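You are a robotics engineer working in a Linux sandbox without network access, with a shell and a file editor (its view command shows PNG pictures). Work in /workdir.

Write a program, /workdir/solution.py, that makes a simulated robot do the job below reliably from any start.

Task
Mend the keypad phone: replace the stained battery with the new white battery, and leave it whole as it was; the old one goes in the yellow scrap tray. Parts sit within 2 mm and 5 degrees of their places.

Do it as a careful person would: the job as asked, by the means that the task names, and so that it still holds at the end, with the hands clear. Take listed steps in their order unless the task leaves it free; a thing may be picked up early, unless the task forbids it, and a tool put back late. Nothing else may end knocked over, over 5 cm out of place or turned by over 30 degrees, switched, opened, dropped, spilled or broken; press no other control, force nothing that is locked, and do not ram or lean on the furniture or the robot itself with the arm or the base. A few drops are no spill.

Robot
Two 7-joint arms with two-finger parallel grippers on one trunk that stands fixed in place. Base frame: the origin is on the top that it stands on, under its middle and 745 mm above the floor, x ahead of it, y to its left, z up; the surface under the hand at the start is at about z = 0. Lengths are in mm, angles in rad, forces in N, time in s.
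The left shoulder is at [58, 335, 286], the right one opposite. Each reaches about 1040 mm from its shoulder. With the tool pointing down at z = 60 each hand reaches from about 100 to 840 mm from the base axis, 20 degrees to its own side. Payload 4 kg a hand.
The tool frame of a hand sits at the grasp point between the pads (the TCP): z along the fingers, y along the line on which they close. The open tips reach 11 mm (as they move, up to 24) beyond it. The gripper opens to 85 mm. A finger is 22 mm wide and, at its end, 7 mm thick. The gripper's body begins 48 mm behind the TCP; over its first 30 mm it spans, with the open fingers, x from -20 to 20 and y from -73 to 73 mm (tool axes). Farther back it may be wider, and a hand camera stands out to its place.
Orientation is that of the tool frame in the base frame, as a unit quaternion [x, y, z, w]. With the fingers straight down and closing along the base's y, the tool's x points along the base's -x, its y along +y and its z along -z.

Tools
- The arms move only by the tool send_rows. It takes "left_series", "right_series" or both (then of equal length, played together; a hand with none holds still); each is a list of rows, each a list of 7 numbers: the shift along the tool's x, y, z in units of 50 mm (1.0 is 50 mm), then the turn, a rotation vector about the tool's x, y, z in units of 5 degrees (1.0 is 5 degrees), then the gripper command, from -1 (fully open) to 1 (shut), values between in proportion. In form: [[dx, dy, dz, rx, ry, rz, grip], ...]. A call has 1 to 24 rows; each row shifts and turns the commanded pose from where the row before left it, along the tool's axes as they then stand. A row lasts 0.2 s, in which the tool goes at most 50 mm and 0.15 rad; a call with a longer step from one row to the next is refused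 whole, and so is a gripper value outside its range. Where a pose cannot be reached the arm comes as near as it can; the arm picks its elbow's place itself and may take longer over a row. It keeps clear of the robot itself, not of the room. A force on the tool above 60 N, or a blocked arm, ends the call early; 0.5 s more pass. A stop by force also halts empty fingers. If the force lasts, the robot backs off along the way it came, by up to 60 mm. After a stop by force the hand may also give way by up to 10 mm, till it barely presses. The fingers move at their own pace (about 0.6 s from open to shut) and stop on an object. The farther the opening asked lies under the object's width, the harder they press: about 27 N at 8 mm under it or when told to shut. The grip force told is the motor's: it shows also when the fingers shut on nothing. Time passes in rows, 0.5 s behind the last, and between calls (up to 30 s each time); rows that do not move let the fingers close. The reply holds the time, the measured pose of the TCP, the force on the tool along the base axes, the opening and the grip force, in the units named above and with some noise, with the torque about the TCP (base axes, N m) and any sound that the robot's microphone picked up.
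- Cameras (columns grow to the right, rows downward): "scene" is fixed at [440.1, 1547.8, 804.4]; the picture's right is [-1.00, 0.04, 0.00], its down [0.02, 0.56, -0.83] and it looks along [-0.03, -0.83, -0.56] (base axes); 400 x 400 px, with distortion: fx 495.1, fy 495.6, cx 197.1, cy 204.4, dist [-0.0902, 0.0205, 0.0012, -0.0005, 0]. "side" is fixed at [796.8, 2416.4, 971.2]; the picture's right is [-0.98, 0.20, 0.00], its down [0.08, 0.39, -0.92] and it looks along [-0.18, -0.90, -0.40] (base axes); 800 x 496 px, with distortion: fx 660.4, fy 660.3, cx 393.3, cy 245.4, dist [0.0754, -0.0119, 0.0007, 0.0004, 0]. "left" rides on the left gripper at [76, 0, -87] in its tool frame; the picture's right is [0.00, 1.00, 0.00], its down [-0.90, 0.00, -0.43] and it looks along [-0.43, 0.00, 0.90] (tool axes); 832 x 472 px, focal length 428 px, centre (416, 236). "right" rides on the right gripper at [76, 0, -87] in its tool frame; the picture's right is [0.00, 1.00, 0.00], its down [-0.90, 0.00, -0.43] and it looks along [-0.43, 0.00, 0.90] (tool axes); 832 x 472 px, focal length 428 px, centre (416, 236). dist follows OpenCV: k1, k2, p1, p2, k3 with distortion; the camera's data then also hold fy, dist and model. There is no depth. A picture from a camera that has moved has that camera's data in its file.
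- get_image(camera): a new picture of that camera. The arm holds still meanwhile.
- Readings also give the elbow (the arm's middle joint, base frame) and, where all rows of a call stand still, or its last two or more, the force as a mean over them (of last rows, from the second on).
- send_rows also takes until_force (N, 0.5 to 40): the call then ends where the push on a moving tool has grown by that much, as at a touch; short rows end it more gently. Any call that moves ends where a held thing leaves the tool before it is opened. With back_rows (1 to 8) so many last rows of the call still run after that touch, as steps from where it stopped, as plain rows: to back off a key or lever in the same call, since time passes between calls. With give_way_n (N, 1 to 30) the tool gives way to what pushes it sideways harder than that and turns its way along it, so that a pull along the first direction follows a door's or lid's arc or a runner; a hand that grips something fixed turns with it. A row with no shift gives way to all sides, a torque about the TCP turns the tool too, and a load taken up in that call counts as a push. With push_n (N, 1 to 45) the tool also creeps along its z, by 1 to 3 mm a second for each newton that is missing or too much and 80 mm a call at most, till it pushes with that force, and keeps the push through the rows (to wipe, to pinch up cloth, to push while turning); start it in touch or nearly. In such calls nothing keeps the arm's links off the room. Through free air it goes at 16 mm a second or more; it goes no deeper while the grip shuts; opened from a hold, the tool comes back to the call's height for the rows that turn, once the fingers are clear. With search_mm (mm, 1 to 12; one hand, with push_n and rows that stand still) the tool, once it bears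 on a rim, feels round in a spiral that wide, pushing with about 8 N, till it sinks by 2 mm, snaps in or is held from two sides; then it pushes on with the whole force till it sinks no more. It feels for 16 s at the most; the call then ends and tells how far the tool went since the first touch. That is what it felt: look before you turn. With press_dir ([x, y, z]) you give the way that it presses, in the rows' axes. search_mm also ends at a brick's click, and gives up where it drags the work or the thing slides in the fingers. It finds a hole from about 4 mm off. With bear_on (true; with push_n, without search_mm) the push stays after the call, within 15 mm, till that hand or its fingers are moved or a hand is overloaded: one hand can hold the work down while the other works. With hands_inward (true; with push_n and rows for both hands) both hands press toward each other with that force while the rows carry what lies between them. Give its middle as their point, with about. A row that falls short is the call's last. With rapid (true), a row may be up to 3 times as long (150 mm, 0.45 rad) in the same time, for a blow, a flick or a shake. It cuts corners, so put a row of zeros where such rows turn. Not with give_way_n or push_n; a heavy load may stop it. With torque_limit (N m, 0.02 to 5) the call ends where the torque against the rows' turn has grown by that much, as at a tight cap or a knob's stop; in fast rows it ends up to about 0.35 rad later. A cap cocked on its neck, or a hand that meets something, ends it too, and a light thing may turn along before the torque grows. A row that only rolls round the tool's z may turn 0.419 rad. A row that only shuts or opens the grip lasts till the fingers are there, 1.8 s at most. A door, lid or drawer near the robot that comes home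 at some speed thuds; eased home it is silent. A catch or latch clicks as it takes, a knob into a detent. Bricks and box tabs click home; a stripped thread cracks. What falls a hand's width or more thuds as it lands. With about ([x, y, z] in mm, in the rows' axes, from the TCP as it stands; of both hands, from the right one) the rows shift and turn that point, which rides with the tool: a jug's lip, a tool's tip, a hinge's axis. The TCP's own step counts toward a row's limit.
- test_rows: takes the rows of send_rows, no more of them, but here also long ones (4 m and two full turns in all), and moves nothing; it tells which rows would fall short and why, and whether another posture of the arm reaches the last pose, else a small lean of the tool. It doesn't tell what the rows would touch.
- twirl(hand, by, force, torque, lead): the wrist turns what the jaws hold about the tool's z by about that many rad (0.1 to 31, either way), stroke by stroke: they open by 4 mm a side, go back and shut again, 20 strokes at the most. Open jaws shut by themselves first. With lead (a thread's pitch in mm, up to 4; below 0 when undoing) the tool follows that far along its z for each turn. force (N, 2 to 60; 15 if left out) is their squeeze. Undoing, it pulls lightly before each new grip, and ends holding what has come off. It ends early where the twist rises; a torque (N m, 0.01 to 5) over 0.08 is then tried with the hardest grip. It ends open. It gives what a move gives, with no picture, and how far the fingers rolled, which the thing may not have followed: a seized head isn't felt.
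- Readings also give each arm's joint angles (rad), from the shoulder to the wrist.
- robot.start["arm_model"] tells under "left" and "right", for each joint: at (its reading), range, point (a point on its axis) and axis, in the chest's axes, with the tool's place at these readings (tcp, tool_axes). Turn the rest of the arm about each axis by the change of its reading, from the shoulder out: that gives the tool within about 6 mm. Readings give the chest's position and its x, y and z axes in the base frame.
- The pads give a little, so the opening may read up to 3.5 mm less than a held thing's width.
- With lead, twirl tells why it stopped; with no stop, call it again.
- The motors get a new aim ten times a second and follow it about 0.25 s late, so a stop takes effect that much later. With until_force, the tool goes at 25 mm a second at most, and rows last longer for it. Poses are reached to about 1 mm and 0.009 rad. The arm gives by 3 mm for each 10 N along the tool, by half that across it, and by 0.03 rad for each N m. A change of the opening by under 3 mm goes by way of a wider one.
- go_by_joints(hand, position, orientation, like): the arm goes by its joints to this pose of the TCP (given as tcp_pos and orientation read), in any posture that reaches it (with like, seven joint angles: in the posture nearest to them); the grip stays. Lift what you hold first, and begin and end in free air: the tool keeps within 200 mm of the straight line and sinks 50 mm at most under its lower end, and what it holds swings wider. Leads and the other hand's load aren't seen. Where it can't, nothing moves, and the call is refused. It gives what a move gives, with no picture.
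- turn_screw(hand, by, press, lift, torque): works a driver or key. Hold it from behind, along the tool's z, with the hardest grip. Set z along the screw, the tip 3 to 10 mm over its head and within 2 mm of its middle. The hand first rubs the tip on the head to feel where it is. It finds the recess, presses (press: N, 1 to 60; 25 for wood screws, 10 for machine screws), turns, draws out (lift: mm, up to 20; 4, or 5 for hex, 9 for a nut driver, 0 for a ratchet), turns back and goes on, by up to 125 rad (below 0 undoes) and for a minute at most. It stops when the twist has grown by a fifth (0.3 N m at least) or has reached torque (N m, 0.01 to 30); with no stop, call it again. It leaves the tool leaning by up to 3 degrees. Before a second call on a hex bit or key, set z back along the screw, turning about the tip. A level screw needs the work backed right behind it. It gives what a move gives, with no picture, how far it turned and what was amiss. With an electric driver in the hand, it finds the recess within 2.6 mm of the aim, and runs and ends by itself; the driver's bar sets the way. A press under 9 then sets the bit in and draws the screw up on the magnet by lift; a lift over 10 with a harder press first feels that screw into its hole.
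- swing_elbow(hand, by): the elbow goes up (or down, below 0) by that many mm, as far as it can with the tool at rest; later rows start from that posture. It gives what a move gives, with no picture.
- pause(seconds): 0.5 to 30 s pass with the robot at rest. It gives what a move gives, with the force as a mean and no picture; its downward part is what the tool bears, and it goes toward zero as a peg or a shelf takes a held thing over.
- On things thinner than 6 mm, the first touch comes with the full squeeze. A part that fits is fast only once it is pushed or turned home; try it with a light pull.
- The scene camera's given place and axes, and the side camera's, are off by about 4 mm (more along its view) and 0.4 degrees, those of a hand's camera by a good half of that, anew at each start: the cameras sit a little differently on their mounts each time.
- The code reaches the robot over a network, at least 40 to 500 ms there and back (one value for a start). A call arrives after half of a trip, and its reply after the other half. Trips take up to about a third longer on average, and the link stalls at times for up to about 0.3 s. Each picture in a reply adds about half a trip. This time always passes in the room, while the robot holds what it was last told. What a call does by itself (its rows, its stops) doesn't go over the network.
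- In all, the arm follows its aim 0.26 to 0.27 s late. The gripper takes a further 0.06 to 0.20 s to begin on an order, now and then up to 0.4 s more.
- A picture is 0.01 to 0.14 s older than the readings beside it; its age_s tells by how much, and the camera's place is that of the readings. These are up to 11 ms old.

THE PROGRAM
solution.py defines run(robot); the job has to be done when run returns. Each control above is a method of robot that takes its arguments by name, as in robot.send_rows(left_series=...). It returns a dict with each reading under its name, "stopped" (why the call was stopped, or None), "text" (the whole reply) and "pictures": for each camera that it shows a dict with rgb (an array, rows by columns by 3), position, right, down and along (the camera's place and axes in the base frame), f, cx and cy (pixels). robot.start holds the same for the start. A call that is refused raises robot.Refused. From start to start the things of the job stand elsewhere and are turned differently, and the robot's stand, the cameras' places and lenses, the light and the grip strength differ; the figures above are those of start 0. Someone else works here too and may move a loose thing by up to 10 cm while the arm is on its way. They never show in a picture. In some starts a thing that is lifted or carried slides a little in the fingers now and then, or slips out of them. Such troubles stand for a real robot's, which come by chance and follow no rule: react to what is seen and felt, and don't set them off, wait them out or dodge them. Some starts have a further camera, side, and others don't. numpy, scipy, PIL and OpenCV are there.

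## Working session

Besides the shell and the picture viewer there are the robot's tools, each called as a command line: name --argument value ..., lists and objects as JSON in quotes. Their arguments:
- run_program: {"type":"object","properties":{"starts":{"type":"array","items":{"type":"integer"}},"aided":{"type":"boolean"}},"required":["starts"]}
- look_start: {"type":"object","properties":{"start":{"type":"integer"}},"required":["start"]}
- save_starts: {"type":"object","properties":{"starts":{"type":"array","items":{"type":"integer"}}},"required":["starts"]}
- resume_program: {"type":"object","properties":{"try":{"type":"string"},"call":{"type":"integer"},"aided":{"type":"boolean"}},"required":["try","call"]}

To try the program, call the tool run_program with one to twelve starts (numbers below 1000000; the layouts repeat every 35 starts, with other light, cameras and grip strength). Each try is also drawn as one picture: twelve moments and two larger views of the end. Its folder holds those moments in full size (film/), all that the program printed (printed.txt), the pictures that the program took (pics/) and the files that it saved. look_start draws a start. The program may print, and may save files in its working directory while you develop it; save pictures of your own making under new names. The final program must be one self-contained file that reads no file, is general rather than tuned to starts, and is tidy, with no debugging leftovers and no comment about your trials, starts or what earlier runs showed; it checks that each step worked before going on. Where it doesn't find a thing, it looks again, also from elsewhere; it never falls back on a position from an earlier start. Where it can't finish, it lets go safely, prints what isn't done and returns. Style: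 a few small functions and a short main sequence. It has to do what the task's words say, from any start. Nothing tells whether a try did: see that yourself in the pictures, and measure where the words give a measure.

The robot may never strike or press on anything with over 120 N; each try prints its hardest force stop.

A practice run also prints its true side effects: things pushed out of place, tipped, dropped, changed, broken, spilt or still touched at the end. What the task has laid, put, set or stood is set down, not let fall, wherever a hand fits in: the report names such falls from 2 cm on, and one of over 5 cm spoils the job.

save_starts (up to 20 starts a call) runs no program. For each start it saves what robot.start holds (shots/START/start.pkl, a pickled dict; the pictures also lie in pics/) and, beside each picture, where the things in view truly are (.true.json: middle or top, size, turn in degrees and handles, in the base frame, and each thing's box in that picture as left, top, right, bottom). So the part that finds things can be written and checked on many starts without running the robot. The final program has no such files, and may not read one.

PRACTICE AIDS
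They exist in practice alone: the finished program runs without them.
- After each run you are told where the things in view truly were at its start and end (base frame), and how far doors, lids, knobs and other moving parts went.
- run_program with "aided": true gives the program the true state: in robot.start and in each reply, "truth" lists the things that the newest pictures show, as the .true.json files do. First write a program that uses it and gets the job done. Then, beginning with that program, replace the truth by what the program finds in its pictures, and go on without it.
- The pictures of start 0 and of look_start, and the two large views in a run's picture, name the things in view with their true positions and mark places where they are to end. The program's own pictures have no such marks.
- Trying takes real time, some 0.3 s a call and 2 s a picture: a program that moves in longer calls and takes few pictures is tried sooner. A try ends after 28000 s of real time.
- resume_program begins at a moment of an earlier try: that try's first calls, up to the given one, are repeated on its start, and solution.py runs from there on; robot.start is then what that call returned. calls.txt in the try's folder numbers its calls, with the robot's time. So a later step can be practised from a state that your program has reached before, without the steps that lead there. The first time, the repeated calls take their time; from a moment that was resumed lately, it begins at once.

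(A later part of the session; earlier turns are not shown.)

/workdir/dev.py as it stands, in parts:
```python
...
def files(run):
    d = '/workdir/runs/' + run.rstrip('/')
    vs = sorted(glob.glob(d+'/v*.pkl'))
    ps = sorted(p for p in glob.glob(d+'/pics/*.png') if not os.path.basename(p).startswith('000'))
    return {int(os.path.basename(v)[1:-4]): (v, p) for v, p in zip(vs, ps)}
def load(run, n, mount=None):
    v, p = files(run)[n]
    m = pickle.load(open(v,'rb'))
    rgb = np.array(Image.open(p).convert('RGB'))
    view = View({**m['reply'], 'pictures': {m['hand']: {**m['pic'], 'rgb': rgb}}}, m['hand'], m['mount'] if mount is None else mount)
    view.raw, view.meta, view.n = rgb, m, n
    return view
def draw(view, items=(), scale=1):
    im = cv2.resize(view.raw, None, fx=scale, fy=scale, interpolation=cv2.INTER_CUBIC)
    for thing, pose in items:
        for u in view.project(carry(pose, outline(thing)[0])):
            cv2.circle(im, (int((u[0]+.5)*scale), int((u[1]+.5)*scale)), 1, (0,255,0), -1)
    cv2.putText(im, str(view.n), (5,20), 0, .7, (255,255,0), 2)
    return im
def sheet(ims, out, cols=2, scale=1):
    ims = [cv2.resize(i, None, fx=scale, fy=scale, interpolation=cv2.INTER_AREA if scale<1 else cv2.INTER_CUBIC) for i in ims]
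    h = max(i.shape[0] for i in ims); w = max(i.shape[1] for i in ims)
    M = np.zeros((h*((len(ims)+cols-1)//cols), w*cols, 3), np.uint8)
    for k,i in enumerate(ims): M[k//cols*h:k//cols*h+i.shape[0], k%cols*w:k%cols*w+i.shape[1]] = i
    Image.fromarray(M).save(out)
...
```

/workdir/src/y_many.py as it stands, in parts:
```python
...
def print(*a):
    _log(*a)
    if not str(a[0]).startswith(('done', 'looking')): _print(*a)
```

```bash
cd /workdir && cat src/z_dev.py src/y_many.py && cat picks.py lg.sh dev.py && python3 picks.py 040 | tail -60
```

```text
# ================= development logging (not part of the final program)
import pickle as _pk, time as _tm, traceback as _tb, sys as _sys, re as _re
np.set_printoptions(precision=2, suppress=True, linewidth=220)
_LOG = open('log.txt', 'w', buffering=1)
_print = print
def _log(*a):
    _print(*a, file=_LOG)
def print(*a):
    _log(*a)
    if not str(a[0]).startswith('done'): _print(*a)
def _show(p):
    return None if p is None else np.r_[p[:3,3], np.degrees(Rotation.from_matrix(p[:3,:3]).as_euler('xyz'))]
def _s(p):
    return '[' + ' '.join(f'{x:.2f}' for x in _show(p)) + ']'
_N = {'call': 0, 'truth': {}}
_NAMES = {'cover':'red battery cover','holder':'iron phone holder','tray':'scrap tray','white battery':'white battery','stained battery':'stained battery','battery in the tray':'stained battery'}
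def _tr(thing):
    t = _N['truth'].get(_NAMES[thing.name])
    return '' if t is None else f"TRUE {t['centre']} {t.get('yaw')} {t.get('tilt')}"
_read = Arm.read
def _read2(self, reply):
    r = _read(self, reply)
    self.last = dict(r)
    for t in reply.get('truth') or []:
        if 'centre' in t: _N['truth'][t['name']] = t
    return r
Arm.read = _read2
def _who():
    return '<'.join(f.name for f in _tb.extract_stack()[::-1] if not f.name.startswith('_') and f.name not in ('<lambda>','run','transfer','<genexpr>','<module>','main','move'))[:48]
_send = Arm.send
def _send2(self, steps, **o):
    r = _send(self, steps, **o); _N['call'] += 1
    ex = [_re.sub(r'\(\w+ hand\): the force on the tool changed.*', 'TOUCH', l)[:130] for l in self.last['text'].split('\n') if not l.startswith(('left','right','chest','time','stops so far'))]
    p = _show(self.pose); p[3] = (p[3] + 360) % 360 - 180
    _log(f"  {_N['call']} t{self.last['time']} {_who()} n{len(steps)}", ' '.join(f'{x:.1f}' for x in p), 'f', round(float(np.linalg.norm(self.last[self.hand+'_contact_force']))), 'gap', self.gap, ex or '')
    return r
Arm.send = _send2
_look = Arm.look
def _look2(self):
    v = _look(self); _N['call'] += 1; v.n = _N['call']
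    r = self.last
    _pk.dump({'reply': {k: r[k] for k in r if k != 'pictures'}, 'pic': {k: x for k, x in r['pictures'][self.hand].items() if k != 'rgb'}, 'mount': self.mount, 'hand': self.hand, 'who': _who()}, open(f"v{_N['call']:03d}.pkl", 'wb'))
    _log(f"  {_N['call']} LOOK {_who()}", r['text'] if r['text'] != 'taken' else '')
    return v
Arm.look = _look2
_fit = fit
def fit(views, thing, pose, free, *a):
    p, m = _fit(views, thing, pose, free, *a)
    _log(f"     FIT {thing.name} {[getattr(v,'n',0) for v in views]} free{len(free)} match {m:.2f}", _s(p), _tr(thing))
    return p, m
_cal = calibrate
def calibrate(*a):
    m, ps = _cal(*a); _log('     CAL', _s(m), [_s(p) for p in ps]); return m, ps
_spot = free_spot
def free_spot(v, h, s):
    p = _spot(v, h, s); _log('     SPOT', _s(p), between(h, p)[:2]); return p
_inh = Job.in_hand
def _inh2(self, view, thing, held):
    h = _inh(self, view, thing, held); _log('     INHAND', thing.name, _s(h @ motion(roll=np.pi)), 'was', _s(held @ motion(roll=np.pi))); return h
Job.in_hand = _inh2
_seat = Job.is_seated
def _seat2(self, thing, seat):
    r = _seat(self, thing, seat); _log('     SEATED', thing.name, r, _s(seat)); return r
Job.is_seated = _seat2
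_again = Job.find_again
def _again2(self, thing, w):
    p = _again(self, thing, w); _log('     FOUND', thing.name, _s(p), _tr(thing)); return p
Job.find_again = _again2
_way = way_clear
def way_clear(views, holder, thing, pose):
    shift = _way(views, holder, thing, pose)
    _pk.dump({'n': [v.n for v in views], 'holder': holder, 'thing': tuple(thing), 'pose': pose, 'shift': shift}, open(f"way{_N['call']:03d}.pkl", 'wb'))
    _log('     WAY', thing.name, _s(pose), shift)
    return shift

# ---- practice harness: lets go of each part several times along its carry
_rng = np.random.default_rng(int(_tm.time() * 1000) % 2**31)
_transfer, _pick = Job.transfer, Job.pick
_DROPS = {'lay_cover_aside': 3, 'scrap_old': 4, 'fit_new': 3, 'fit_cover': 1}
def _pick2(self, thing, pose, lean=None):
    self.tries += 1
    held = _pick(self, thing, pose, lean)
    _log('     PICK', thing.name, _s(np.linalg.inv(self.holder) @ pose), 'shift', off_the_clamps(self.holder, thing, pose)[0, 3], held is not None)
    return held
def _transfer2(self, thing, pose, put):
    arm, name = self.arm, put.__name__
    phone = self.holder @ self.cover_seat @ (np.eye(4) if thing is COVER else BAY)
    other = {'lay_cover_aside': self.spot, 'fit_cover': self.spot, 'fit_new': self.new,
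             'scrap_old': motion(*self.tray[:3, 3], yaw=yaw_of(phone))}[name]
    def drop(held):
        far = np.linalg.norm(between(phone, other)[:2])
        share = _rng.uniform(.15, .8) if _rng.random() < .4 or thing is OLD else _rng.uniform(15, 65) / far
        turn = (yaw_of(other) - yaw_of(phone) + np.pi) % (2 * np.pi) - np.pi
        place = motion(*phone[:3, 3] + share * (other - phone)[:3, 3] + _rng.normal(0, 3, 3), yaw=yaw_of(phone) + share * turn + _rng.normal(0, .05))
        if self.bring(thing, held, place):
            arm.open_to(thing.width + 8); arm.open_to(thing.width - SQUEEZE)
        _log('     DROPPED', thing.name, 'after', self.tries, 'tries'); self.tries = 0
        return True
    self.tries = 0
    for _ in range(_DROPS[name]):
        _transfer(self, thing, pose, drop)
        pose = self.find_again(thing, arm.worksite)
    _transfer(self, thing, pose, put)
    _log('     PLACED', thing.name, 'after', self.tries, 'tries')
Job.transfer, Job.pick = _transfer2, _pick2
def print(*a):
    _log(*a)
    if not str(a[0]).startswith(('done', 'looking')): _print(*a)
import sys,glob,re
tot=bad=0
for d in sorted(glob.glob(f'runs/{sys.argv[1]}_start*'), key=lambda d: int(d.split('start')[1])):
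    L=open(d+'/log.txt').read().split('\n'); print('==',d.split('start')[1],[l for l in L if l.startswith('stopped')]); ep=[]; n=0; ev=''
    for l in L:
        m=re.match(r'\s+(\d+) ',l)
        if m: n=m[1]
        if 'open_to<drag_clear' in l and 'gap 0' in l: ev+=' DRAG'
        if 'stopped' in l and 'TOUCH' not in l and 'left the tool' not in l and m: ev+=' STOP'
        if 'LOOK overview<find_holder' in l and 'HOLDER' not in ev: ev+=' HOLDER'
        if 'slipped' in l: ev+=' SLIP'
        if 'PICK' in l:
            ep.append(f'{n} '+re.sub(r'\.\d\d','',l.strip()[5:])+ev); ev=''
        if 'DROPPED' in l or 'PLACED' in l:
            tot+=1
            if len(ep)>1 or 'STOP' in ''.join(ep)+ev:
                bad+=1; print('  '+'\n     '.join(ep[:8]), ev, '...' if len(ep)>8 else '')
            ep=[]; ev=''
    if ep: print('  UNFINISHED '+'\n     '.join(ep[:6]),len(ep))
print(tot,'episodes',bad,'with more than one try')
#!/bin/bash
# lg.sh RUN FROM TO
awk '/FIT/{last=$0; next} {if(last!=""){print last; last=""}; print}' runs/$1/log.txt | awk -v a=$2 -v b=$3 '/^  [0-9]/{n=$1} n>=a&&n<=b' | cut -c1-${4:-175}
import glob, pickle, os, numpy as np, cv2
from PIL import Image
exec(open('/workdir/src/a_vision.py').read())
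exec(open('/workdir/src/b_job.py').read())
np.set_printoptions(precision=2, suppress=True, linewidth=220)
def show(p):
    return None if p is None else np.r_[p[:3,3], np.degrees(Rotation.from_matrix(p[:3,:3]).as_euler('xyz'))]
def files(run):
    d = '/workdir/runs/' + run.rstrip('/')
    vs = sorted(glob.glob(d+'/v*.pkl'))
    ps = sorted(p for p in glob.glob(d+'/pics/*.png') if not os.path.basename(p).startswith('000'))
    return {int(os.path.basename(v)[1:-4]): (v, p) for v, p in zip(vs, ps)}
def load(run, n, mount=None):
    v, p = files(run)[n]
    m = pickle.load(open(v,'rb'))
    rgb = np.array(Image.open(p).convert('RGB'))
    view = View({**m['reply'], 'pictures': {m['hand']: {**m['pic'], 'rgb': rgb}}}, m['hand'], m['mount'] if mount is None else mount)
    view.raw, view.meta, view.n = rgb, m, n
    return view
def draw(view, items=(), scale=1):
    im = cv2.resize(view.raw, None, fx=scale, fy=scale, interpolation=cv2.INTER_CUBIC)
    for thing, pose in items:
        for u in view.project(carry(pose, outline(thing)[0])):
            cv2.circle(im, (int((u[0]+.5)*scale), int((u[1]+.5)*scale)), 1, (0,255,0), -1)
    cv2.putText(im, str(view.n), (5,20), 0, .7, (255,255,0), 2)
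    return im
def sheet(ims, out, cols=2, scale=1):
    ims = [cv2.resize(i, None, fx=scale, fy=scale, interpolation=cv2.INTER_AREA if scale<1 else cv2.INTER_CUBIC) for i in ims]
    h = max(i.shape[0] for i in ims); w = max(i.shape[1] for i in ims)
    M = np.zeros((h*((len(ims)+cols-1)//cols), w*cols, 3), np.uint8)
    for k,i in enumerate(ims): M[k//cols*h:k//cols*h+i.shape[0], k%cols*w:k%cols*w+i.shape[1]] = i
    Image.fromarray(M).save(out)
def views(run, ns, out='/workdir/v1.png', cols=2, scale=1):
    sheet([draw(load(run, n)) for n in ns], out, cols, scale)
  UNFINISHED 269 stained battery [-108 15 -6 0 7 91] shift 0.0 False DRAG
     283 stained battery [-106 1 -4 -0 0 89] shift 0.0 False
     297 stained battery [-106 1 -4 -0 0 89] shift 0.0 False
     311 stained battery [-106 2 -5 -0 0 89] shift 0.0 False
     327 stained battery [-106 1 -5 -0 0 89] shift 0.0 False
     341 stained battery [-106 1 -4 -0 0 89] shift 0.0 False 12
== 6 ['stopped: could not put the stained battery in its place; not done: put the stained battery in the tray, fit the white battery, snap the cover on']
  183 stained battery [-105 15 6 -2 -37 179] shift 0.0 True STOP STOP  
  214 stained battery [-100 14 1 1 19 -161] shift 0.0 False SLIP
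     253 stained battery [-103 15 4 28 8 -167] shift 0.0 False DRAG
     273 stained battery [-111 -4 -0 5 15 -164] shift 0.0 True  
  UNFINISHED 291 stained battery [-112 7 -1 -19 -1 178] shift 0.0 False
     309 stained battery [-112 8 -2 -16 -1 178] shift 0.0 False
     342 stained battery [-112 7 -1 -18 -1 178] shift 0.0 False DRAG
     358 stained battery [-119 -19 -9 -0 0 179] shift 0.0 False
     372 stained battery [-119 -19 -7 -0 0 179] shift 0.0 False
     385 stained battery [-119 -19 -8 -0 0 179] shift 0.0 False 12
== 9 ['stopped: could not find the white battery; not done: fit the white battery, snap the cover on']
  186 stained battery [-101 15 1 -14 -12 48] shift 0.0 False DRAG
     217 stained battery [-102 54 -7 3 -1 56] shift 0.0 False DRAG
     248 stained battery [-100 54 -7 2 -2 85] shift 0.0 False DRAG
     279 stained battery [-98 62 -8 -1 -1 81] shift 0.0 False DRAG
     310 stained battery [-94 66 -7 -0 -1 75] shift 0.0 False DRAG
     328 stained battery [-89 72 -8 -0 -1 68] shift 0.0 True  
  352 stained battery [-102 -1 0 2 -18 -10] shift 0.0 True
     379 stained battery [-104 -2 0 0 -10 -8] shift 0.0 True  
== 14 []
  122 cover [-13 64 1 -19 -0 -2] shift 0.0 False DRAG
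     165 cover [50 85 -6 0 0 5] shift 0.0 False DRAG
     181 cover [63 89 -6 0 0 5] shift 0.0 True  
  383 white battery [121 1 -7 0 0 20] shift 0.0 False DRAG
     401 white battery [129 41 -8 0 0 21] shift 0.0 True  
== 17 []
  98 cover [-28 75 -6 0 0 -1] shift 0.0 False
     131 cover [45 80 -6 0 0 -2] shift 0.0 False DRAG
     152 cover [56 89 -6 0 0 -2] shift 0.0 True  
== 21 []
  256 white battery [32 75 -8 0 0 20] shift 0.0 False DRAG
     274 white battery [29 94 -7 0 0 20] shift 0.0 True  
  310 white battery [65 90 -8 0 0 -28] shift 0.0 False DRAG
     328 white battery [19 88 -8 0 0 -31] shift 0.0 True  
  364 white battery [23 64 -8 0 0 -3] shift 0.0 False DRAG
     384 white battery [24 79 -8 0 0 -3] shift 0.0 True  
== 26 []
  334 cover [-12 90 -5 -0 0 2] shift 0.0 True
     351 cover [-42 120 -6 0 0 -95] shift 0.0 True
     373 cover [-41 126 -6 0 0 -95] shift 0.0 False SLIP
     391 cover [-57 129 -6 0 0 -86] shift 0.0 True  
== 30 []
  102 cover [-18 85 -5 -0 0 -1] shift 0.0 False DRAG
     119 cover [1 99 -5 -0 0 -2] shift 0.0 True
     135 cover [-40 118 -6 0 0 -95] shift 0.0 True
     157 cover [-38 126 -6 0 0 -95] shift 0.0 True  
  350 white battery [36 -69 -7 0 0 -7] shift 0.0 False DRAG
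     369 white battery [19 -92 -7 0 0 -7] shift 0.0 True  
  406 white battery [37 -70 -8 -0 0 -9] shift 0.0 False DRAG
     423 white battery [18 -93 -8 -0 0 -9] shift 0.0 True
     442 white battery [-39 117 -0 0 0 -95] shift 0.0 True
     465 white battery [-39 125 -0 0 0 -96] shift 0.0 True  
103 episodes 16 with more than one try
```

```bash
cd /workdir && ./lg.sh 040_start2 250 330 190
```

```text
  250 LOOK close_in<pick 
     FIT stained battery [250] free6 match 0.63 [364.95 461.28 18.10 2.00 5.39 133.91] TRUE [376.0, 453.0, 3.0] 135.0 180
  251 t554.7 open_to<pick n1 373.7 453.9 36.2 -0.1 0.2 135.3 f 3 gap 41.8 
  252 t555.9 feel<settle<pick n8 372.3 453.4 35.9 -0.1 0.1 135.3 f 3 gap 40.9 ['stopped in row 3 TOUCH']
  253 t557.0 open_to<pick n1 373.3 454.0 35.9 -0.1 0.1 135.3 f 0 gap 35.6 
  254 t558.9 feel<settle<pick n9 373.6 453.9 31.2 -0.1 0.1 135.3 f 2 gap 35.6 ['stopped in row 6 TOUCH']
  255 t561.5 travel<overview<drag_clear<pick n9 376.1 455.0 320.8 -0.0 -0.3 135.3 f 1 gap 35.6 
  256 t565.1 travel<overview<drag_clear<pick n14 535.8 588.8 320.7 0.3 -19.8 44.7 f 0 gap 35.6 
  257 LOOK overview<drag_clear<pick 
  258 t567.6 travel<overview<drag_clear<pick n2 492.5 547.7 321.4 0.2 -20.0 44.9 f 1 gap 35.8 
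  259 LOOK overview<drag_clear<pick 
  260 t570.0 travel<overview<drag_clear<pick n2 444.3 498.6 323.2 0.3 -20.1 44.8 f 1 gap 35.4 
  261 LOOK overview<drag_clear<pick 
  262 t572.7 travel<overview<drag_clear<pick n3 394.1 449.2 321.0 0.3 -20.1 45.0 f 1 gap 36.1 
  263 LOOK overview<drag_clear<pick 
     WAY stained battery [375.00 453.21 5.57 0.00 0.00 135.25] [13.02 -7.44  0.  ]
  264 t577.6 travel<drag_clear<pick n14 378.2 453.8 320.0 0.4 -0.4 135.2 f 0 gap 35.7 
  265 t579.9 travel<drag_clear<pick n8 373.1 453.5 51.9 0.6 -0.1 135.0 f 1 gap 35.7 
  266 t581.1 open_to<drag_clear<pick n1 374.2 453.2 52.2 0.4 -0.1 135.1 f 1 gap 0.0 
  267 t583.8 feel<drag_clear<pick n12 376.1 453.4 29.4 0.4 -0.1 135.0 f 1 gap 0.0 ['stopped in row 10 TOUCH']
  268 t585.7 drag_clear<pick n6 388.8 446.8 29.5 0.3 -0.1 135.1 f 5 gap 0.0 
  269 t587.2 drag_clear<pick n4 389.6 446.8 58.2 0.3 -0.1 135.0 f 1 gap 0.0 
     PICK stained battery [-108.90 15.16 -6.23 0.95 7.69 91.07] shift 0.0 False
looking for the stained battery again
  270 t588.7 travel<find<find_again n4 389.7 445.0 170.0 0.3 -0.0 135.1 f 0 gap 0.0 
  271 t593.5 travel<find<find_again n21 388.9 447.1 167.9 -0.1 -2.7 -27.1 f 0 gap 0.0 
  272 LOOK find<find_again 
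  273 t598.0 travel<find<find_again n12 388.3 447.4 169.5 0.1 -2.8 64.7 f 1 gap 0.0 
  274 LOOK find<find_again 
     FIT stained battery [272, 274] free6 match 0.21 [389.79 446.02 -29.04 10.48 22.88 49.42] TRUE [389.0, 448.0, 3.0] 135.0 180
  275 t610.0 travel<find<find_again n6 389.5 447.0 168.5 -0.1 -2.8 18.7 f 1 gap 0.0 
  276 LOOK find<find_again 
     FIT stained battery [272, 274, 276] free6 match 0.38 [358.13 478.58 21.82 -1.16 -48.74 -134.30] TRUE [389.0, 448.0, 3.0] 135.0 180
  277 t624.9 travel<find<find_again n5 388.2 445.0 316.8 -0.1 -2.9 18.9 f 1 gap 0.0 
  278 t626.3 travel<find<find_again n3 332.3 426.7 313.8 0.2 -20.0 18.7 f 1 gap 0.0 
  279 LOOK find<find_again 
     FIT stained battery [274, 276, 279] free6 match 0.61 [387.22 448.76 16.24 10.69 20.83 141.83] TRUE [389.0, 448.0, 3.0] 135.0 180
     FOUND stained battery [386.14 445.58 3.68 180.00 0.00 134.67] TRUE [389.0, 448.0, 3.0] 135.0 180
  280 t630.5 open_to<pick n1 332.5 426.6 313.6 0.2 -20.1 18.7 f 1 gap 48.0 
  281 t634.8 travel<close_in<pick n17 385.9 445.7 319.0 0.2 -0.2 134.5 f 0 gap 48.0 
  282 t636.8 travel<close_in<pick n7 385.7 444.1 74.7 0.4 0.0 134.5 f 1 gap 48.0 
  283 LOOK close_in<pick 
     FIT stained battery [283] free6 match 0.67 [375.86 458.38 29.60 0.40 1.58 134.51] TRUE [389.0, 448.0, 3.0] 135.0 180
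     PICK stained battery [-106.23 1.95 -4.02 -0.00 0.00 89.51] shift 0.0 False
looking for the stained battery again
  284 t639.7 travel<find<find_again n3 384.1 443.3 169.2 0.0 0.0 134.4 f 1 gap 48.0 
  285 t644.6 travel<find<find_again n21 385.4 444.6 168.8 -0.2 -2.8 -27.4 f 1 gap 48.0 
  286 LOOK find<find_again 
  287 t649.1 travel<find<find_again n12 385.0 443.4 167.7 0.0 -3.0 64.4 f 1 gap 48.0 
  288 LOOK find<find_again 
     FIT stained battery [286, 288] free6 match 0.36 [395.03 439.16 16.67 4.14 -49.53 -137.25] TRUE [389.0, 448.0, 3.0] 135.0 180
  289 t664.2 travel<find<find_again n6 385.4 444.3 168.9 -0.1 -2.7 18.2 f 0 gap 48.0 
  290 LOOK find<find_again 
     FIT stained battery [286, 288, 290] free6 match 0.38 [352.24 475.41 -4.05 12.54 -24.28 -136.72] TRUE [389.0, 448.0, 3.0] 135.0 180
  291 t678.6 travel<find<find_again n5 383.9 445.2 320.0 -0.1 -2.9 18.3 f 2 gap 48.0 
  292 t680.0 travel<find<find_again n3 329.5 425.2 319.0 0.1 -20.4 18.3 f 1 gap 48.0 
  293 LOOK find<find_again 
     FIT stained battery [288, 290, 293] free6 match 0.50 [388.23 449.46 20.76 7.32 21.47 141.68] TRUE [389.0, 448.0, 3.0] 135.0 180
     FOUND stained battery [386.07 445.54 3.24 180.00 0.00 134.71] TRUE [389.0, 448.0, 3.0] 135.0 180
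  294 t683.9 open_to<pick n1 329.7 425.1 319.0 0.1 -20.1 18.3 f 1 gap 48.0 
  295 t687.9 travel<close_in<pick n17 386.5 446.7 318.6 0.0 0.0 134.4 f 1 gap 48.0 
  296 t690.0 travel<close_in<pick n7 384.1 445.8 71.6 0.0 -0.1 134.4 f 0 gap 48.0 
  297 LOOK close_in<pick 
     FIT stained battery [297] free6 match 0.59 [375.80 458.72 29.00 1.15 1.96 134.32] TRUE [389.0, 448.0, 3.0] 135.0 180
     PICK stained battery [-106.31 1.97 -4.46 -0.00 0.00 89.55] shift 0.0 False
looking for the stained battery again
  298 t692.9 travel<find<find_again n3 383.8 444.2 163.9 -0.0 0.1 134.4 f 1 gap 48.0 
  299 t697.8 travel<find<find_again n21 383.3 445.4 168.1 -0.2 -2.8 -27.0 f 1 gap 48.0 
  300 LOOK find<find_again 
  301 t702.5 travel<find<find_again n12 383.8 445.7 168.2 -0.0 -2.8 64.6 f 1 gap 48.0 
  302 LOOK find<find_again 
     FIT stained battery [300, 302] free6 match 0.31 [353.06 474.51 -4.56 3.24 -23.39 -135.38] TRUE [389.0, 448.0, 3.0] 135.0 180
  303 t714.4 travel<find<find_again n6 382.9 445.6 168.5 0.1 -2.5 18.7 f 1 gap 48.0 
  304 LOOK find<find_again 
     FIT stained battery [300, 302, 304] free6 match 0.50 [386.30 450.42 17.24 10.02 27.82 143.36] TRUE [389.0, 448.0, 3.0] 135.0 180
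  305 t725.6 travel<find<find_again n5 382.0 446.0 318.2 -0.0 -2.9 19.0 f 1 gap 48.0 
  306 t727.3 travel<find<find_again n3 326.9 425.7 317.1 0.2 -20.2 18.8 f 1 gap 48.0 
  307 LOOK find<find_again 
     FIT stained battery [302, 304, 307] free6 match 0.57 [387.58 449.42 15.89 4.53 20.38 137.38] TRUE [389.0, 448.0, 3.0] 135.0 180
     FOUND stained battery [386.03 445.66 2.60 180.00 0.00 134.93] TRUE [389.0, 448.0, 3.0] 135.0 180
  308 t731.2 open_to<pick n1 326.7 426.0 317.1 0.1 -20.0 18.8 f 1 gap 48.0 
  309 t735.2 travel<close_in<pick n17 385.0 446.0 318.5 -0.1 -0.0 134.8 f 1 gap 48.0 
  310 t737.3 travel<close_in<pick n7 386.6 445.5 74.3 0.0 -0.1 134.7 f 1 gap 48.0 
  311 LOOK close_in<pick 
     FIT stained battery [311] free6 match 0.63 [376.58 458.17 27.60 2.98 4.65 133.42] TRUE [389.0, 448.0, 3.0] 135.0 180
     PICK stained battery [-106.26 2.08 -5.10 -0.00 0.00 89.77] shift 0.0 False
looking for the stained battery again
  312 t740.1 travel<find<find_again n3 384.8 447.5 166.9 0.0 0.0 134.7 f 0 gap 48.0 
  313 t745.0 travel<find<find_again n21 385.2 446.8 168.4 -0.1 -2.6 -27.3 f 2 gap 48.0 
  314 LOOK find<find_again 
  315 t749.4 travel<find<find_again n12 385.5 445.8 168.4 0.1 -2.8 64.5 f 0 gap 48.0 
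  316 LOOK find<find_again 
     FIT stained battery [314, 316] free6 match 0.43 [352.99 474.35 -5.38 5.39 -26.03 -135.82] TRUE [389.0, 448.0, 3.0] 135.0 180
  317 t761.8 travel<find<find_again n6 385.7 446.0 168.9 -0.1 -2.7 18.3 f 1 gap 48.0 
  318 LOOK find<find_again 
     FIT stained battery [314, 316, 318] free6 match 0.39 [386.89 450.33 17.98 12.71 27.45 144.32] TRUE [389.0, 448.0, 3.0] 135.0 180
  319 t773.4 travel<find<find_again n5 387.1 445.5 320.9 -0.1 -2.7 18.4 f 1 gap 48.0 
  320 t775.0 travel<find<find_again n3 327.5 426.5 319.0 0.0 -20.2 18.3 f 0 gap 48.0 
  321 LOOK find<find_again 
     FIT stained battery [316, 318, 321] free6 match 0.59 [387.23 448.60 15.35 10.25 19.80 141.44] TRUE [389.0, 448.0, 3.0] 135.0 180
     FOUND stained battery [386.10 445.35 1.90 180.00 0.00 134.80] TRUE [389.0, 448.0, 3.0] 135.0 180
  322 t779.2 open_to<pick n1 327.4 426.9 319.0 0.1 -20.0 18.4 f 1 gap 48.0 
  323 t783.3 travel<close_in<pick n17 384.2 446.7 317.4 0.1 0.0 134.6 f 1 gap 47.9 
  324 t785.4 travel<close_in<pick n7 382.4 442.4 72.0 0.3 -0.0 134.5 f 1 gap 47.9 
  325 LOOK close_in<pick 
     FIT stained battery [325] free6 match 0.61 [375.80 458.04 28.02 2.82 3.53 133.45] TRUE [389.0, 448.0, 3.0] 135.0 180
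  326 t789.3 feel<close_in<pick n9 382.2 446.6 38.3 0.3 -0.0 133.0 f 1 gap 47.9 
  327 LOOK close_in<pick 
     FIT stained battery [325, 327] free6 match 0.33 [381.76 451.59 21.40 -3.38 -12.11 132.73] TRUE [389.0, 448.0, 3.0] 135.0 180
     PICK stained battery [-106.43 1.82 -5.80 -0.00 0.00 89.64] shift 0.0 False
looking for the stained battery again
  328 t792.3 travel<find<find_again n4 381.2 448.6 170.2 0.0 0.0 132.5 f 2 gap 47.9 
  329 t797.3 travel<find<find_again n21 381.7 447.2 169.3 -0.2 -2.9 -27.2 f 1 gap 47.9 
  330 LOOK find<find_again 
```

```bash
cd /workdir && ./lg.sh 040_start6 342 390 190
```

```text
  342 t742.4 drag_clear<pick n4 532.2 -362.1 57.5 -0.1 0.1 137.3 f 1 gap 0.0 ['hardest press of base, trunk or arm so far: 66 N']
     PICK stained battery [-112.42 7.62 -1.78 -18.98 -1.60 178.01] shift 0.0 False
looking for the stained battery again
  343 t744.0 travel<find<find_again n4 533.6 -362.9 167.0 -0.2 0.2 137.3 f 1 gap 0.0 ['hardest press of base, trunk or arm so far: 66 N']
  344 t749.6 travel<find<find_again n24 531.7 -361.8 168.2 -0.0 -2.7 -48.9 f 1 gap 0.0 ['hardest press of base, trunk or arm so far: 66 N']
  345 LOOK find<find_again 
  346 t754.5 travel<find<find_again n12 531.1 -362.0 167.9 0.1 -2.5 42.8 f 1 gap 0.0 ['hardest press of base, trunk or arm so far: 66 N']
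  347 LOOK find<find_again 
     FIT stained battery [345, 347] free4 match 0.98 [527.11 -357.10 2.93 0.00 0.00 134.51] TRUE [528.0, -357.0, 3.0] 135.0 180
     FOUND stained battery [527.11 -357.10 -3.07 180.00 0.00 134.51] TRUE [528.0, -357.0, 3.0] 135.0 180
  348 t758.6 open_to<pick n1 531.1 -362.2 168.1 0.1 -2.5 42.6 f 1 gap 48.7 ['hardest press of base, trunk or arm so far: 66 N']
  349 t761.8 travel<close_in<pick n12 525.4 -357.2 168.1 0.2 0.1 134.8 f 2 gap 48.7 ['hardest press of base, trunk or arm so far: 66 N']
  350 t763.3 travel<close_in<pick n3 525.1 -355.2 68.4 0.3 -0.0 134.6 f 1 gap 48.7 ['hardest press of base, trunk or arm so far: 66 N']
  351 LOOK close_in<pick 
     FIT stained battery [351] free6 match 0.76 [528.60 -358.38 4.02 -0.35 -4.69 134.77] TRUE [528.0, -357.0, 3.0] 135.0 180
  352 t767.5 feel<close_in<pick n8 526.7 -358.6 33.4 0.3 -0.0 134.6 f 2 gap 48.4 ['hardest press of base, trunk or arm so far: 66 N']
  353 LOOK close_in<pick 
     FIT stained battery [351, 353] free6 match 0.72 [528.28 -358.09 3.78 -0.25 -2.86 134.82] TRUE [528.0, -357.0, 3.0] 135.0 180
  354 t771.5 feel<close_in<pick n6 527.8 -359.3 21.7 -0.2 -2.9 134.8 f 1 gap 48.6 ['hardest press of base, trunk or arm so far: 66 N']
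  355 t772.5 feel<settle<close_in<pick n1 527.9 -359.2 21.6 0.1 -2.8 134.9 f 4 gap 48.6 ['hardest press of base, trunk or arm so far: 66 N']
  356 t773.5 feel<settle<close_in<pick n1 528.0 -359.2 21.6 -0.3 -2.9 134.8 f 4 gap 49.3 ['hardest press of base, trunk or arm so far: 66 N']
  357 t774.5 feel<settle<close_in<pick n1 529.1 -358.5 21.9 -0.4 -3.0 134.9 f 2 gap 48.6 ['hardest press of base, trunk or arm so far: 66 N']
  358 LOOK close_in<pick 
     FIT stained battery [358] free6 match 0.63 [528.97 -358.87 4.99 -0.05 -6.29 134.72] TRUE [528.0, -357.0, 3.0] 135.0 180
     PICK stained battery [-119.77 -19.75 -9.19 -0.00 0.00 179.51] shift 0.0 False
looking for the stained battery again
  359 t778.2 travel<find<find_again n5 528.2 -357.2 168.8 -0.5 -2.9 134.8 f 1 gap 48.6 ['hardest press of base, trunk or arm so far: 66 N']
  360 t784.0 travel<find<find_again n24 529.1 -358.5 169.6 0.2 -2.8 -48.8 f 1 gap 48.5 ['hardest press of base, trunk or arm so far: 66 N']
  361 LOOK find<find_again 
  362 t788.9 travel<find<find_again n12 529.3 -358.8 170.2 -0.2 -2.9 43.1 f 1 gap 48.6 ['hardest press of base, trunk or arm so far: 66 N']
  363 LOOK find<find_again 
     FIT stained battery [361, 363] free6 match 0.96 [527.60 -357.02 3.62 2.92 -1.65 134.51] TRUE [528.0, -357.0, 3.0] 135.0 180
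     FOUND stained battery [527.50 -357.02 -1.83 180.00 0.00 134.60] TRUE [528.0, -357.0, 3.0] 135.0 180
  364 t792.7 open_to<pick n1 529.3 -358.8 170.0 -0.0 -2.9 43.0 f 1 gap 48.6 ['hardest press of base, trunk or arm so far: 66 N']
  365 t795.9 travel<close_in<pick n12 527.0 -357.6 169.2 -0.3 0.0 134.5 f 1 gap 48.6 ['hardest press of base, trunk or arm so far: 66 N']
  366 t797.3 travel<close_in<pick n3 529.1 -358.4 71.7 -0.3 0.0 134.3 f 2 gap 48.6 ['hardest press of base, trunk or arm so far: 66 N']
  367 LOOK close_in<pick 
     FIT stained battery [367] free6 match 0.76 [528.24 -358.15 4.46 -0.28 -4.72 134.99] TRUE [528.0, -357.0, 3.0] 135.0 180
  368 t801.4 feel<close_in<pick n8 527.6 -356.3 35.0 -0.1 -0.0 135.0 f 0 gap 48.2 ['hardest press of base, trunk or arm so far: 66 N']
  369 LOOK close_in<pick 
     FIT stained battery [367, 369] free6 match 0.67 [527.60 -357.40 4.20 -1.12 -0.34 134.79] TRUE [528.0, -357.0, 3.0] 135.0 180
  370 t805.2 feel<close_in<pick n6 527.3 -357.5 21.3 -0.1 -0.0 135.0 f 1 gap 48.8 ['hardest press of base, trunk or arm so far: 66 N']
  371 t806.2 feel<settle<close_in<pick n1 527.4 -357.4 22.3 -0.1 -0.0 134.4 f 0 gap 48.8 ['hardest press of base, trunk or arm so far: 66 N']
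  372 LOOK close_in<pick 
     FIT stained battery [372] free6 match 0.70 [529.66 -359.17 4.83 0.45 -7.05 134.42] TRUE [528.0, -357.0, 3.0] 135.0 180
     PICK stained battery [-119.56 -19.42 -7.95 -0.00 0.00 179.61] shift 0.0 False
looking for the stained battery again
  373 t810.0 travel<find<find_again n5 526.9 -357.3 172.5 -0.2 0.1 134.4 f 1 gap 48.8 ['hardest press of base, trunk or arm so far: 66 N']
  374 t815.7 travel<find<find_again n24 528.5 -357.5 171.1 0.2 -2.8 -48.8 f 1 gap 48.8 ['hardest press of base, trunk or arm so far: 66 N']
  375 LOOK find<find_again 
  376 t820.6 travel<find<find_again n12 527.3 -356.9 170.6 0.0 -2.5 43.1 f 1 gap 48.8 ['hardest press of base, trunk or arm so far: 66 N']
  377 LOOK find<find_again 
     FIT stained battery [375, 377] free6 match 0.96 [527.27 -357.02 4.07 -0.17 0.73 134.78] TRUE [528.0, -357.0, 3.0] 135.0 180
     FOUND stained battery [527.38 -357.01 -1.99 180.00 0.00 134.68] TRUE [528.0, -357.0, 3.0] 135.0 180
  378 t824.4 open_to<pick n1 527.4 -356.9 170.6 0.1 -2.5 43.0 f 1 gap 48.8 ['hardest press of base, trunk or arm so far: 66 N']
  379 t827.5 travel<close_in<pick n12 528.9 -358.1 170.6 -0.0 0.1 134.6 f 1 gap 48.8 ['hardest press of base, trunk or arm so far: 66 N']
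  380 t829.7 travel<close_in<pick n3 527.3 -356.6 73.6 0.0 0.3 134.4 f 1 gap 48.8 ['hardest press of base, trunk or arm so far: 66 N']
  381 LOOK close_in<pick 
     FIT stained battery [381] free6 match 0.76 [528.45 -358.16 4.22 -0.36 -5.05 134.96] TRUE [528.0, -357.0, 3.0] 135.0 180
  382 t834.9 feel<close_in<pick n9 528.3 -357.6 37.6 0.1 0.0 134.9 f 0 gap 48.5 ['hardest press of base, trunk or arm so far: 66 N']
  383 LOOK close_in<pick 
     FIT stained battery [381, 383] free6 match 0.70 [527.90 -357.67 3.76 0.04 -1.17 134.93] TRUE [528.0, -357.0, 3.0] 135.0 180
  384 t838.9 feel<close_in<pick n7 528.1 -357.4 21.9 0.1 0.0 134.9 f 1 gap 48.5 ['hardest press of base, trunk or arm so far: 66 N']
  385 LOOK close_in<pick 
     FIT stained battery [385] free6 match 0.70 [530.65 -360.09 5.57 0.73 -10.44 133.73] TRUE [528.0, -357.0, 3.0] 135.0 180
     PICK stained battery [-119.64 -19.50 -8.11 -0.00 0.00 179.68] shift 0.0 False
looking for the stained battery again
  386 t842.5 travel<find<find_again n5 527.5 -356.5 169.2 -0.0 0.1 134.9 f 1 gap 49.0 ['hardest press of base, trunk or arm so far: 66 N']
  387 t848.1 travel<find<find_again n24 528.0 -357.9 170.0 0.1 -2.7 -48.7 f 1 gap 49.0 ['hardest press of base, trunk or arm so far: 66 N']
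  388 LOOK find<find_again 
  389 t853.0 travel<find<find_again n12 527.7 -358.0 169.8 0.0 -2.7 43.0 f 1 gap 49.0 ['hardest press of base, trunk or arm so far: 66 N']
  390 LOOK find<find_again 
     FIT stained battery [388, 390] free6 match 0.93 [527.26 -357.24 3.42 -0.10 -1.28 134.45] TRUE [528.0, -357.0, 3.0] 135.0 180
     FOUND stained battery [527.29 -357.09 -2.35 180.00 0.00 134.50] TRUE [528.0, -357.0, 3.0] 135.0 180
```

```bash
cd /workdir && python3 -c "
from dev import *
sheet([draw(load('040_start2',n)) for n in (276,283)]+[draw(load('040_start6',n)) for n in (351,358)],'v1.png',2)
"; grep -n "STOP\|stopped" runs/040_start6/log.txt | grep -v TOUCH | cut -c1-260 | head
```

```text
311:  173 t346.1 feel<close_in<pick n9 589.4 -370.7 74.7 -1.6 -35.6 134.6 f 1 gap 40.9 ['the right upper arm leant on something, up to 66 N', 'hardest press of base, trunk or arm so far: 66 N', 'stopped in row 5 (right hand): the arm was blocked (upper arm on 
314:  176 t358.0 feel<settle<close_in<pick n7 574.1 -351.2 39.1 -0.3 -36.7 135.2 f 0 gap 41.5 ['the right upper arm leant on something, up to 64 N', 'hardest press of base, trunk or arm so far: 66 N', 'stopped in row 7 (right hand): the arm was blocked (upper 
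493:  215 t454.7 travel<find<find_again n3 560.7 -342.2 72.6 0.9 19.2 153.4 f 2 gap 22.6 ['hardest press of base, trunk or arm so far: 66 N', 'stopped in row 1 (right hand): the held thing left the tool; the commanded pose is now the measured one']
1101:stopped: could not put the stained battery in its place; not done: put the stained battery in the tray, fit the white battery, snap the cover on
```

View /workdir/v1.png

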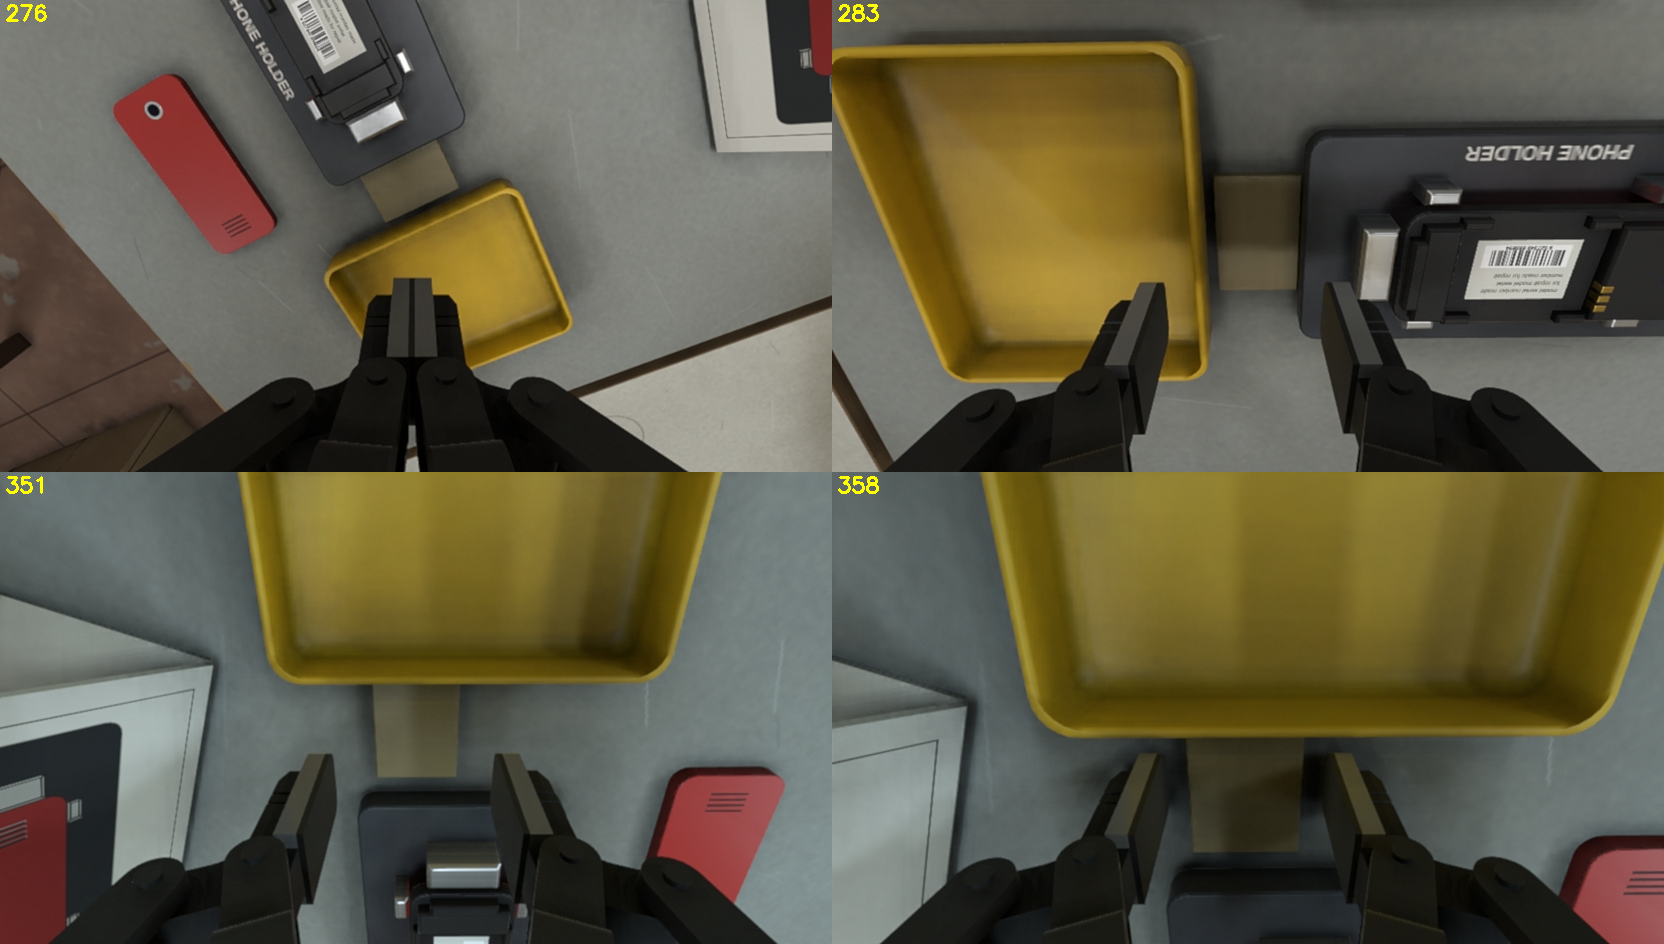

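```bash
cd /workdir && sed -n 305,316p runs/040_start6/log.txt | cut -c1-420; ./lg.sh 040_start6 166 184 150; python3 -c "
from dev import *
for n in (169,172,174,177):
    try:
        v=load('040_start6',n); r=v.meta['reply']; print(n, r['right_elbow'], r['right_joint angles'], r['right_tcp_pos'])
    except Exception as e: print(n,'-')
"
```

```text
  171 t341.8 travel<close_in<pick n3 591.0 -371.1 79.5 -2.2 -36.4 134.3 f 1 gap 40.9 ['the right upper arm leant on something, up to 46 N', 'hardest press of base, trunk or arm so far: 46 N']
  172 LOOK close_in<pick 
     FIT stained battery [172] free4 match 0.61 [557.67 -338.18 6.89 0.00 0.00 137.86] TRUE [561.0, -340.0, 17.0] 135.0 145
     FIT stained battery [172] free4 match 0.63 [557.63 -338.17 6.73 0.00 0.00 137.92] TRUE [561.0, -340.0, 17.0] 135.0 145
     FIT stained battery [172] free6 match 0.89 [561.98 -341.36 15.37 0.28 -38.15 135.02] TRUE [561.0, -340.0, 17.0] 135.0 145
     FIT stained battery [172] free6 match 0.89 [561.99 -341.37 15.38 0.27 -38.20 135.01] TRUE [561.0, -340.0, 17.0] 135.0 145
  173 t346.1 feel<close_in<pick n9 589.4 -370.7 74.7 -1.6 -35.6 134.6 f 1 gap 40.9 ['the right upper arm leant on something, up to 66 N', 'hardest press of base, trunk or arm so far: 66 N', 'stopped in row 5 (right hand): the arm was blocked (upper arm on something outside); the commanded pose is now the measured one']
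  174 t351.7 feel<settle<close_in<pick n24 578.0 -357.1 48.2 -0.6 -36.6 135.2 f 1 gap 40.9 ['the right upper arm leant on something, up to 20 N', 'hardest press of base, trunk or arm so far: 66 N']
  175 t354.9 feel<settle<close_in<pick n12 572.7 -353.2 37.3 0.2 -37.0 135.1 f 0 gap 40.9 ['the right upper arm leant on something, up to 48 N', 'hardest press of base, trunk or arm so far: 66 N']
  176 t358.0 feel<settle<close_in<pick n7 574.1 -351.2 39.1 -0.3 -36.7 135.2 f 0 gap 41.5 ['the right upper arm leant on something, up to 64 N', 'hardest press of base, trunk or arm so far: 66 N', 'stopped in row 7 (right hand): the arm was blocked (upper arm on something outside); the commanded pose is now the measured one']
  177 LOOK close_in<pick 
     FIT stained battery [177] free4 match 0.38 [560.84 -341.44 19.00 0.00 0.00 134.96] TRUE [561.0, -340.0, 17.0] 135.0 145
  166 LOOK find<find_again 
  167 t331.8 travel<find<find_again n12 553.8 -342.1 168.4 0.2 -2.8 44.7 f 1 gap 21.9 
  168 LOOK find<find_again 
     FIT stained battery [166, 168] free6 match 0.74 [562.13 -341.58 18.24 -2.17 -37.13 134.77] TRUE [561.0, -340.0, 17.0] 135.0 145
     FOUND stained battery [559.74 -338.85 13.46 177.83 -37.13 134.77] TRUE [561.0, -340.0, 17.0] 135.0 145
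  169 t336.3 open_to<pick n1 553.8 -342.0 168.3 0.2 -2.8 44.7 f 1 gap 40.9 
  170 t340.3 travel<close_in<pick n16 589.0 -373.0 168.0 -2.1 -37.3 134.3 f 0 gap 40.9 
  171 t341.8 travel<close_in<pick n3 591.0 -371.1 79.5 -2.2 -36.4 134.3 f 1 gap 40.9 ['the right upper arm leant on something, up to 46 N', 'hardest p
  172 LOOK close_in<pick 
     FIT stained battery [172] free6 match 0.89 [561.99 -341.37 15.38 0.27 -38.20 135.01] TRUE [561.0, -340.0, 17.0] 135.0 145
  173 t346.1 feel<close_in<pick n9 589.4 -370.7 74.7 -1.6 -35.6 134.6 f 1 gap 40.9 ['the right upper arm leant on something, up to 66 N', 'hardest pre
  174 t351.7 feel<settle<close_in<pick n24 578.0 -357.1 48.2 -0.6 -36.6 135.2 f 1 gap 40.9 ['the right upper arm leant on something, up to 20 N', 'har
  175 t354.9 feel<settle<close_in<pick n12 572.7 -353.2 37.3 0.2 -37.0 135.1 f 0 gap 40.9 ['the right upper arm leant on something, up to 48 N', 'hard
  176 t358.0 feel<settle<close_in<pick n7 574.1 -351.2 39.1 -0.3 -36.7 135.2 f 0 gap 41.5 ['the right upper arm leant on something, up to 64 N', 'hard
  177 LOOK close_in<pick 
     FIT stained battery [177] free6 match 0.87 [561.81 -341.75 17.11 1.82 -32.54 133.91] TRUE [561.0, -340.0, 17.0] 135.0 145
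  178 t361.0 open_to<pick n1 574.1 -351.2 38.9 -0.2 -36.8 135.2 f 1 gap 35.7 ['hardest press of base, trunk or arm so far: 66 N']
  179 t363.4 feel<settle<pick n8 570.6 -350.2 30.9 0.5 -38.1 134.8 f 1 gap 35.7 ['the right upper arm leant on something, up to 5 N', 'hardest press o
  180 t364.4 feel<settle<pick n1 570.0 -349.2 29.7 0.6 -38.2 134.7 f 1 gap 35.7 ['the right upper arm leant on something, up to 6 N', 'hardest press o
  181 t365.6 open_to<pick n1 570.0 -349.2 29.8 0.6 -38.1 134.8 f 1 gap 34.0 ['the right upper arm leant on something, up to 6 N', 'hardest press of ba
  182 t367.2 feel<lift<pick n4 569.8 -348.4 35.1 0.6 -38.2 134.9 f 1 gap 34.0 ['the right upper arm leant on something, up to 6 N', 'hardest press of 
  183 t368.6 lift<pick n3 569.1 -349.5 67.8 0.5 -38.1 134.8 f 1 gap 34.0 ['hardest press of base, trunk or arm so far: 66 N']
     PICK stained battery [-105.98 15.99 6.13 -2.17 -37.13 179.77] shift 0.0 True
  184 t369.6 travel<bring<drop n1 568.2 -349.3 70.4 0.5 -38.1 134.8 f 1 gap 34.0 ['hardest press of base, trunk or arm so far: 66 N']
169 -
172 [404.8, -570.3, 334.1] [-0.588, 1.471, -1.417, 0.787, 0.829, 1.838, 2.075] [590.9, -370.6, 79.4]
174 -
177 [407.4, -560.7, 347.7] [-0.564, 1.436, -1.169, 0.88, 0.66, 1.7, 2.136] [574.1, -351.3, 39.1]
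```

```bash
cd /workdir && tail -n 400 runs/040_start9/log.txt | awk '/FIT/{last=$0; next} {if(last!=""){print last; last=""}; print}' | tail -42 | cut -c1-170
```

```text
     FIT white battery [453, 455, 457] free6 match 0.44 [459.25 511.77 11.32 12.85 23.07 38.83] TRUE [443.0, 561.0, 31.0] -126.0 90
  458 t1117.9 travel<find<find_again n6 357.8 388.4 319.4 0.3 -19.9 27.6 f 1 gap 21.7 
  459 LOOK find<find_again 
     FIT white battery [455, 457, 459] free6 match 0.47 [374.37 386.24 11.06 -4.68 -4.79 123.76] TRUE [443.0, 561.0, 31.0] -126.0 90
  460 t1136.0 travel<find<find_again n10 529.3 683.8 319.0 -0.0 -19.6 27.5 f 1 gap 21.7 
  461 LOOK find<find_again 
     FIT white battery [457, 459] free6 match 0.48 [459.86 517.68 18.67 -30.30 -39.70 59.80] TRUE [443.0, 561.0, 31.0] -126.0 90
  462 t1150.8 travel<find<find_again n6 612.2 523.8 320.0 0.2 -19.9 27.6 f 1 gap 21.7 
  463 LOOK find<find_again 
     FIT white battery [461, 463] free6 match 0.24 [651.14 437.45 13.72 35.23 26.20 -149.89] TRUE [443.0, 561.0, 31.0] -126.0 90
stopped: could not find the white battery; not done: fit the white battery, snap the cover on
  464 t1168.6 withdraw n1 612.1 523.9 320.3 0.1 -19.9 27.5 f 1 gap 21.7 
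  465 t1170.2 open_to<withdraw n1 612.1 523.9 320.2 0.1 -19.8 27.5 f 1 gap 85.0 
```

```bash
cd /workdir && grep -n "DROPPED" runs/040_start9/log.txt | tail -1; ./lg.sh 040_start9 425 449 150 | tail -22; python3 -c "
from dev import *
fs=sorted(files('040_start9'))
ns=[n for n in fs if 440<n<452][-3:]
ims=[draw(load('040_start9',n)) for n in ns]
import glob
ims.append(np.array(Image.open(glob.glob('runs/040_start6/pics/000_scene.png')[0]).convert('RGB').resize((472,472))))
sheet(ims,'v1.png',2)
"
```

```text
1000:     DROPPED white battery after 1 tries
  434 t934.0 open_to<pick n1 422.1 595.4 24.8 -0.1 0.1 68.0 f 0 gap 34.1 
  435 t935.6 feel<lift<pick n4 421.7 596.3 31.7 -0.1 0.1 68.0 f 0 gap 34.1 
  436 t937.3 lift<pick n4 421.9 596.5 73.4 -0.1 0.1 68.0 f 0 gap 34.1 
     PICK white battery [24.88 82.48 -7.65 0.00 0.00 23.24] shift 0.0 True
  437 t938.9 travel<bring<drop n4 455.3 543.4 72.8 -0.1 0.0 50.1 f 0 gap 34.1 
  438 t940.6 open_to<drop n1 455.3 543.7 72.8 -0.1 0.0 50.2 f 1 gap 42.2 
  439 t942.1 open_to<drop n1 455.3 543.7 72.8 -0.1 0.0 50.2 f 1 gap 21.7 
     DROPPED white battery after 1 tries
looking for the white battery again
  440 t943.5 travel<find<find_again n3 455.4 543.4 169.3 -0.1 0.0 50.2 f 1 gap 21.7 
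  441 t946.1 travel<find<find_again n9 455.6 543.7 170.1 0.2 -2.8 -18.1 f 1 gap 21.7 
  442 LOOK find<find_again 
  443 t951.2 travel<find<find_again n12 455.8 543.4 169.6 -0.0 -2.9 73.9 f 0 gap 21.7 
  444 LOOK find<find_again 
     FIT white battery [442, 444] free6 match 0.36 [454.81 511.42 12.53 -5.76 -11.70 42.66] TRUE [443.0, 561.0, 31.0] -126.0 90
  445 t966.7 travel<find<find_again n6 455.8 542.7 169.7 0.1 -2.6 27.5 f 1 gap 21.7 
  446 LOOK find<find_again 
     FIT white battery [442, 444] free6 match 0.24 [412.18 417.17 8.44 -17.46 10.73 -31.44] TRUE [443.0, 561.0, 31.0] -126.0 90
  447 t989.7 travel<find<find_again n5 456.5 543.3 318.4 0.1 -3.0 27.7 f 1 gap 21.7 
  448 t991.2 travel<find<find_again n3 404.3 516.1 319.5 0.1 -19.8 27.5 f 1 gap 21.7 
  449 LOOK find<find_again 
     FIT white battery [444, 446, 449] free6 match 0.38 [454.84 515.68 23.99 -52.68 -2.07 44.76] TRUE [443.0, 561.0, 31.0] -126.0 90
```

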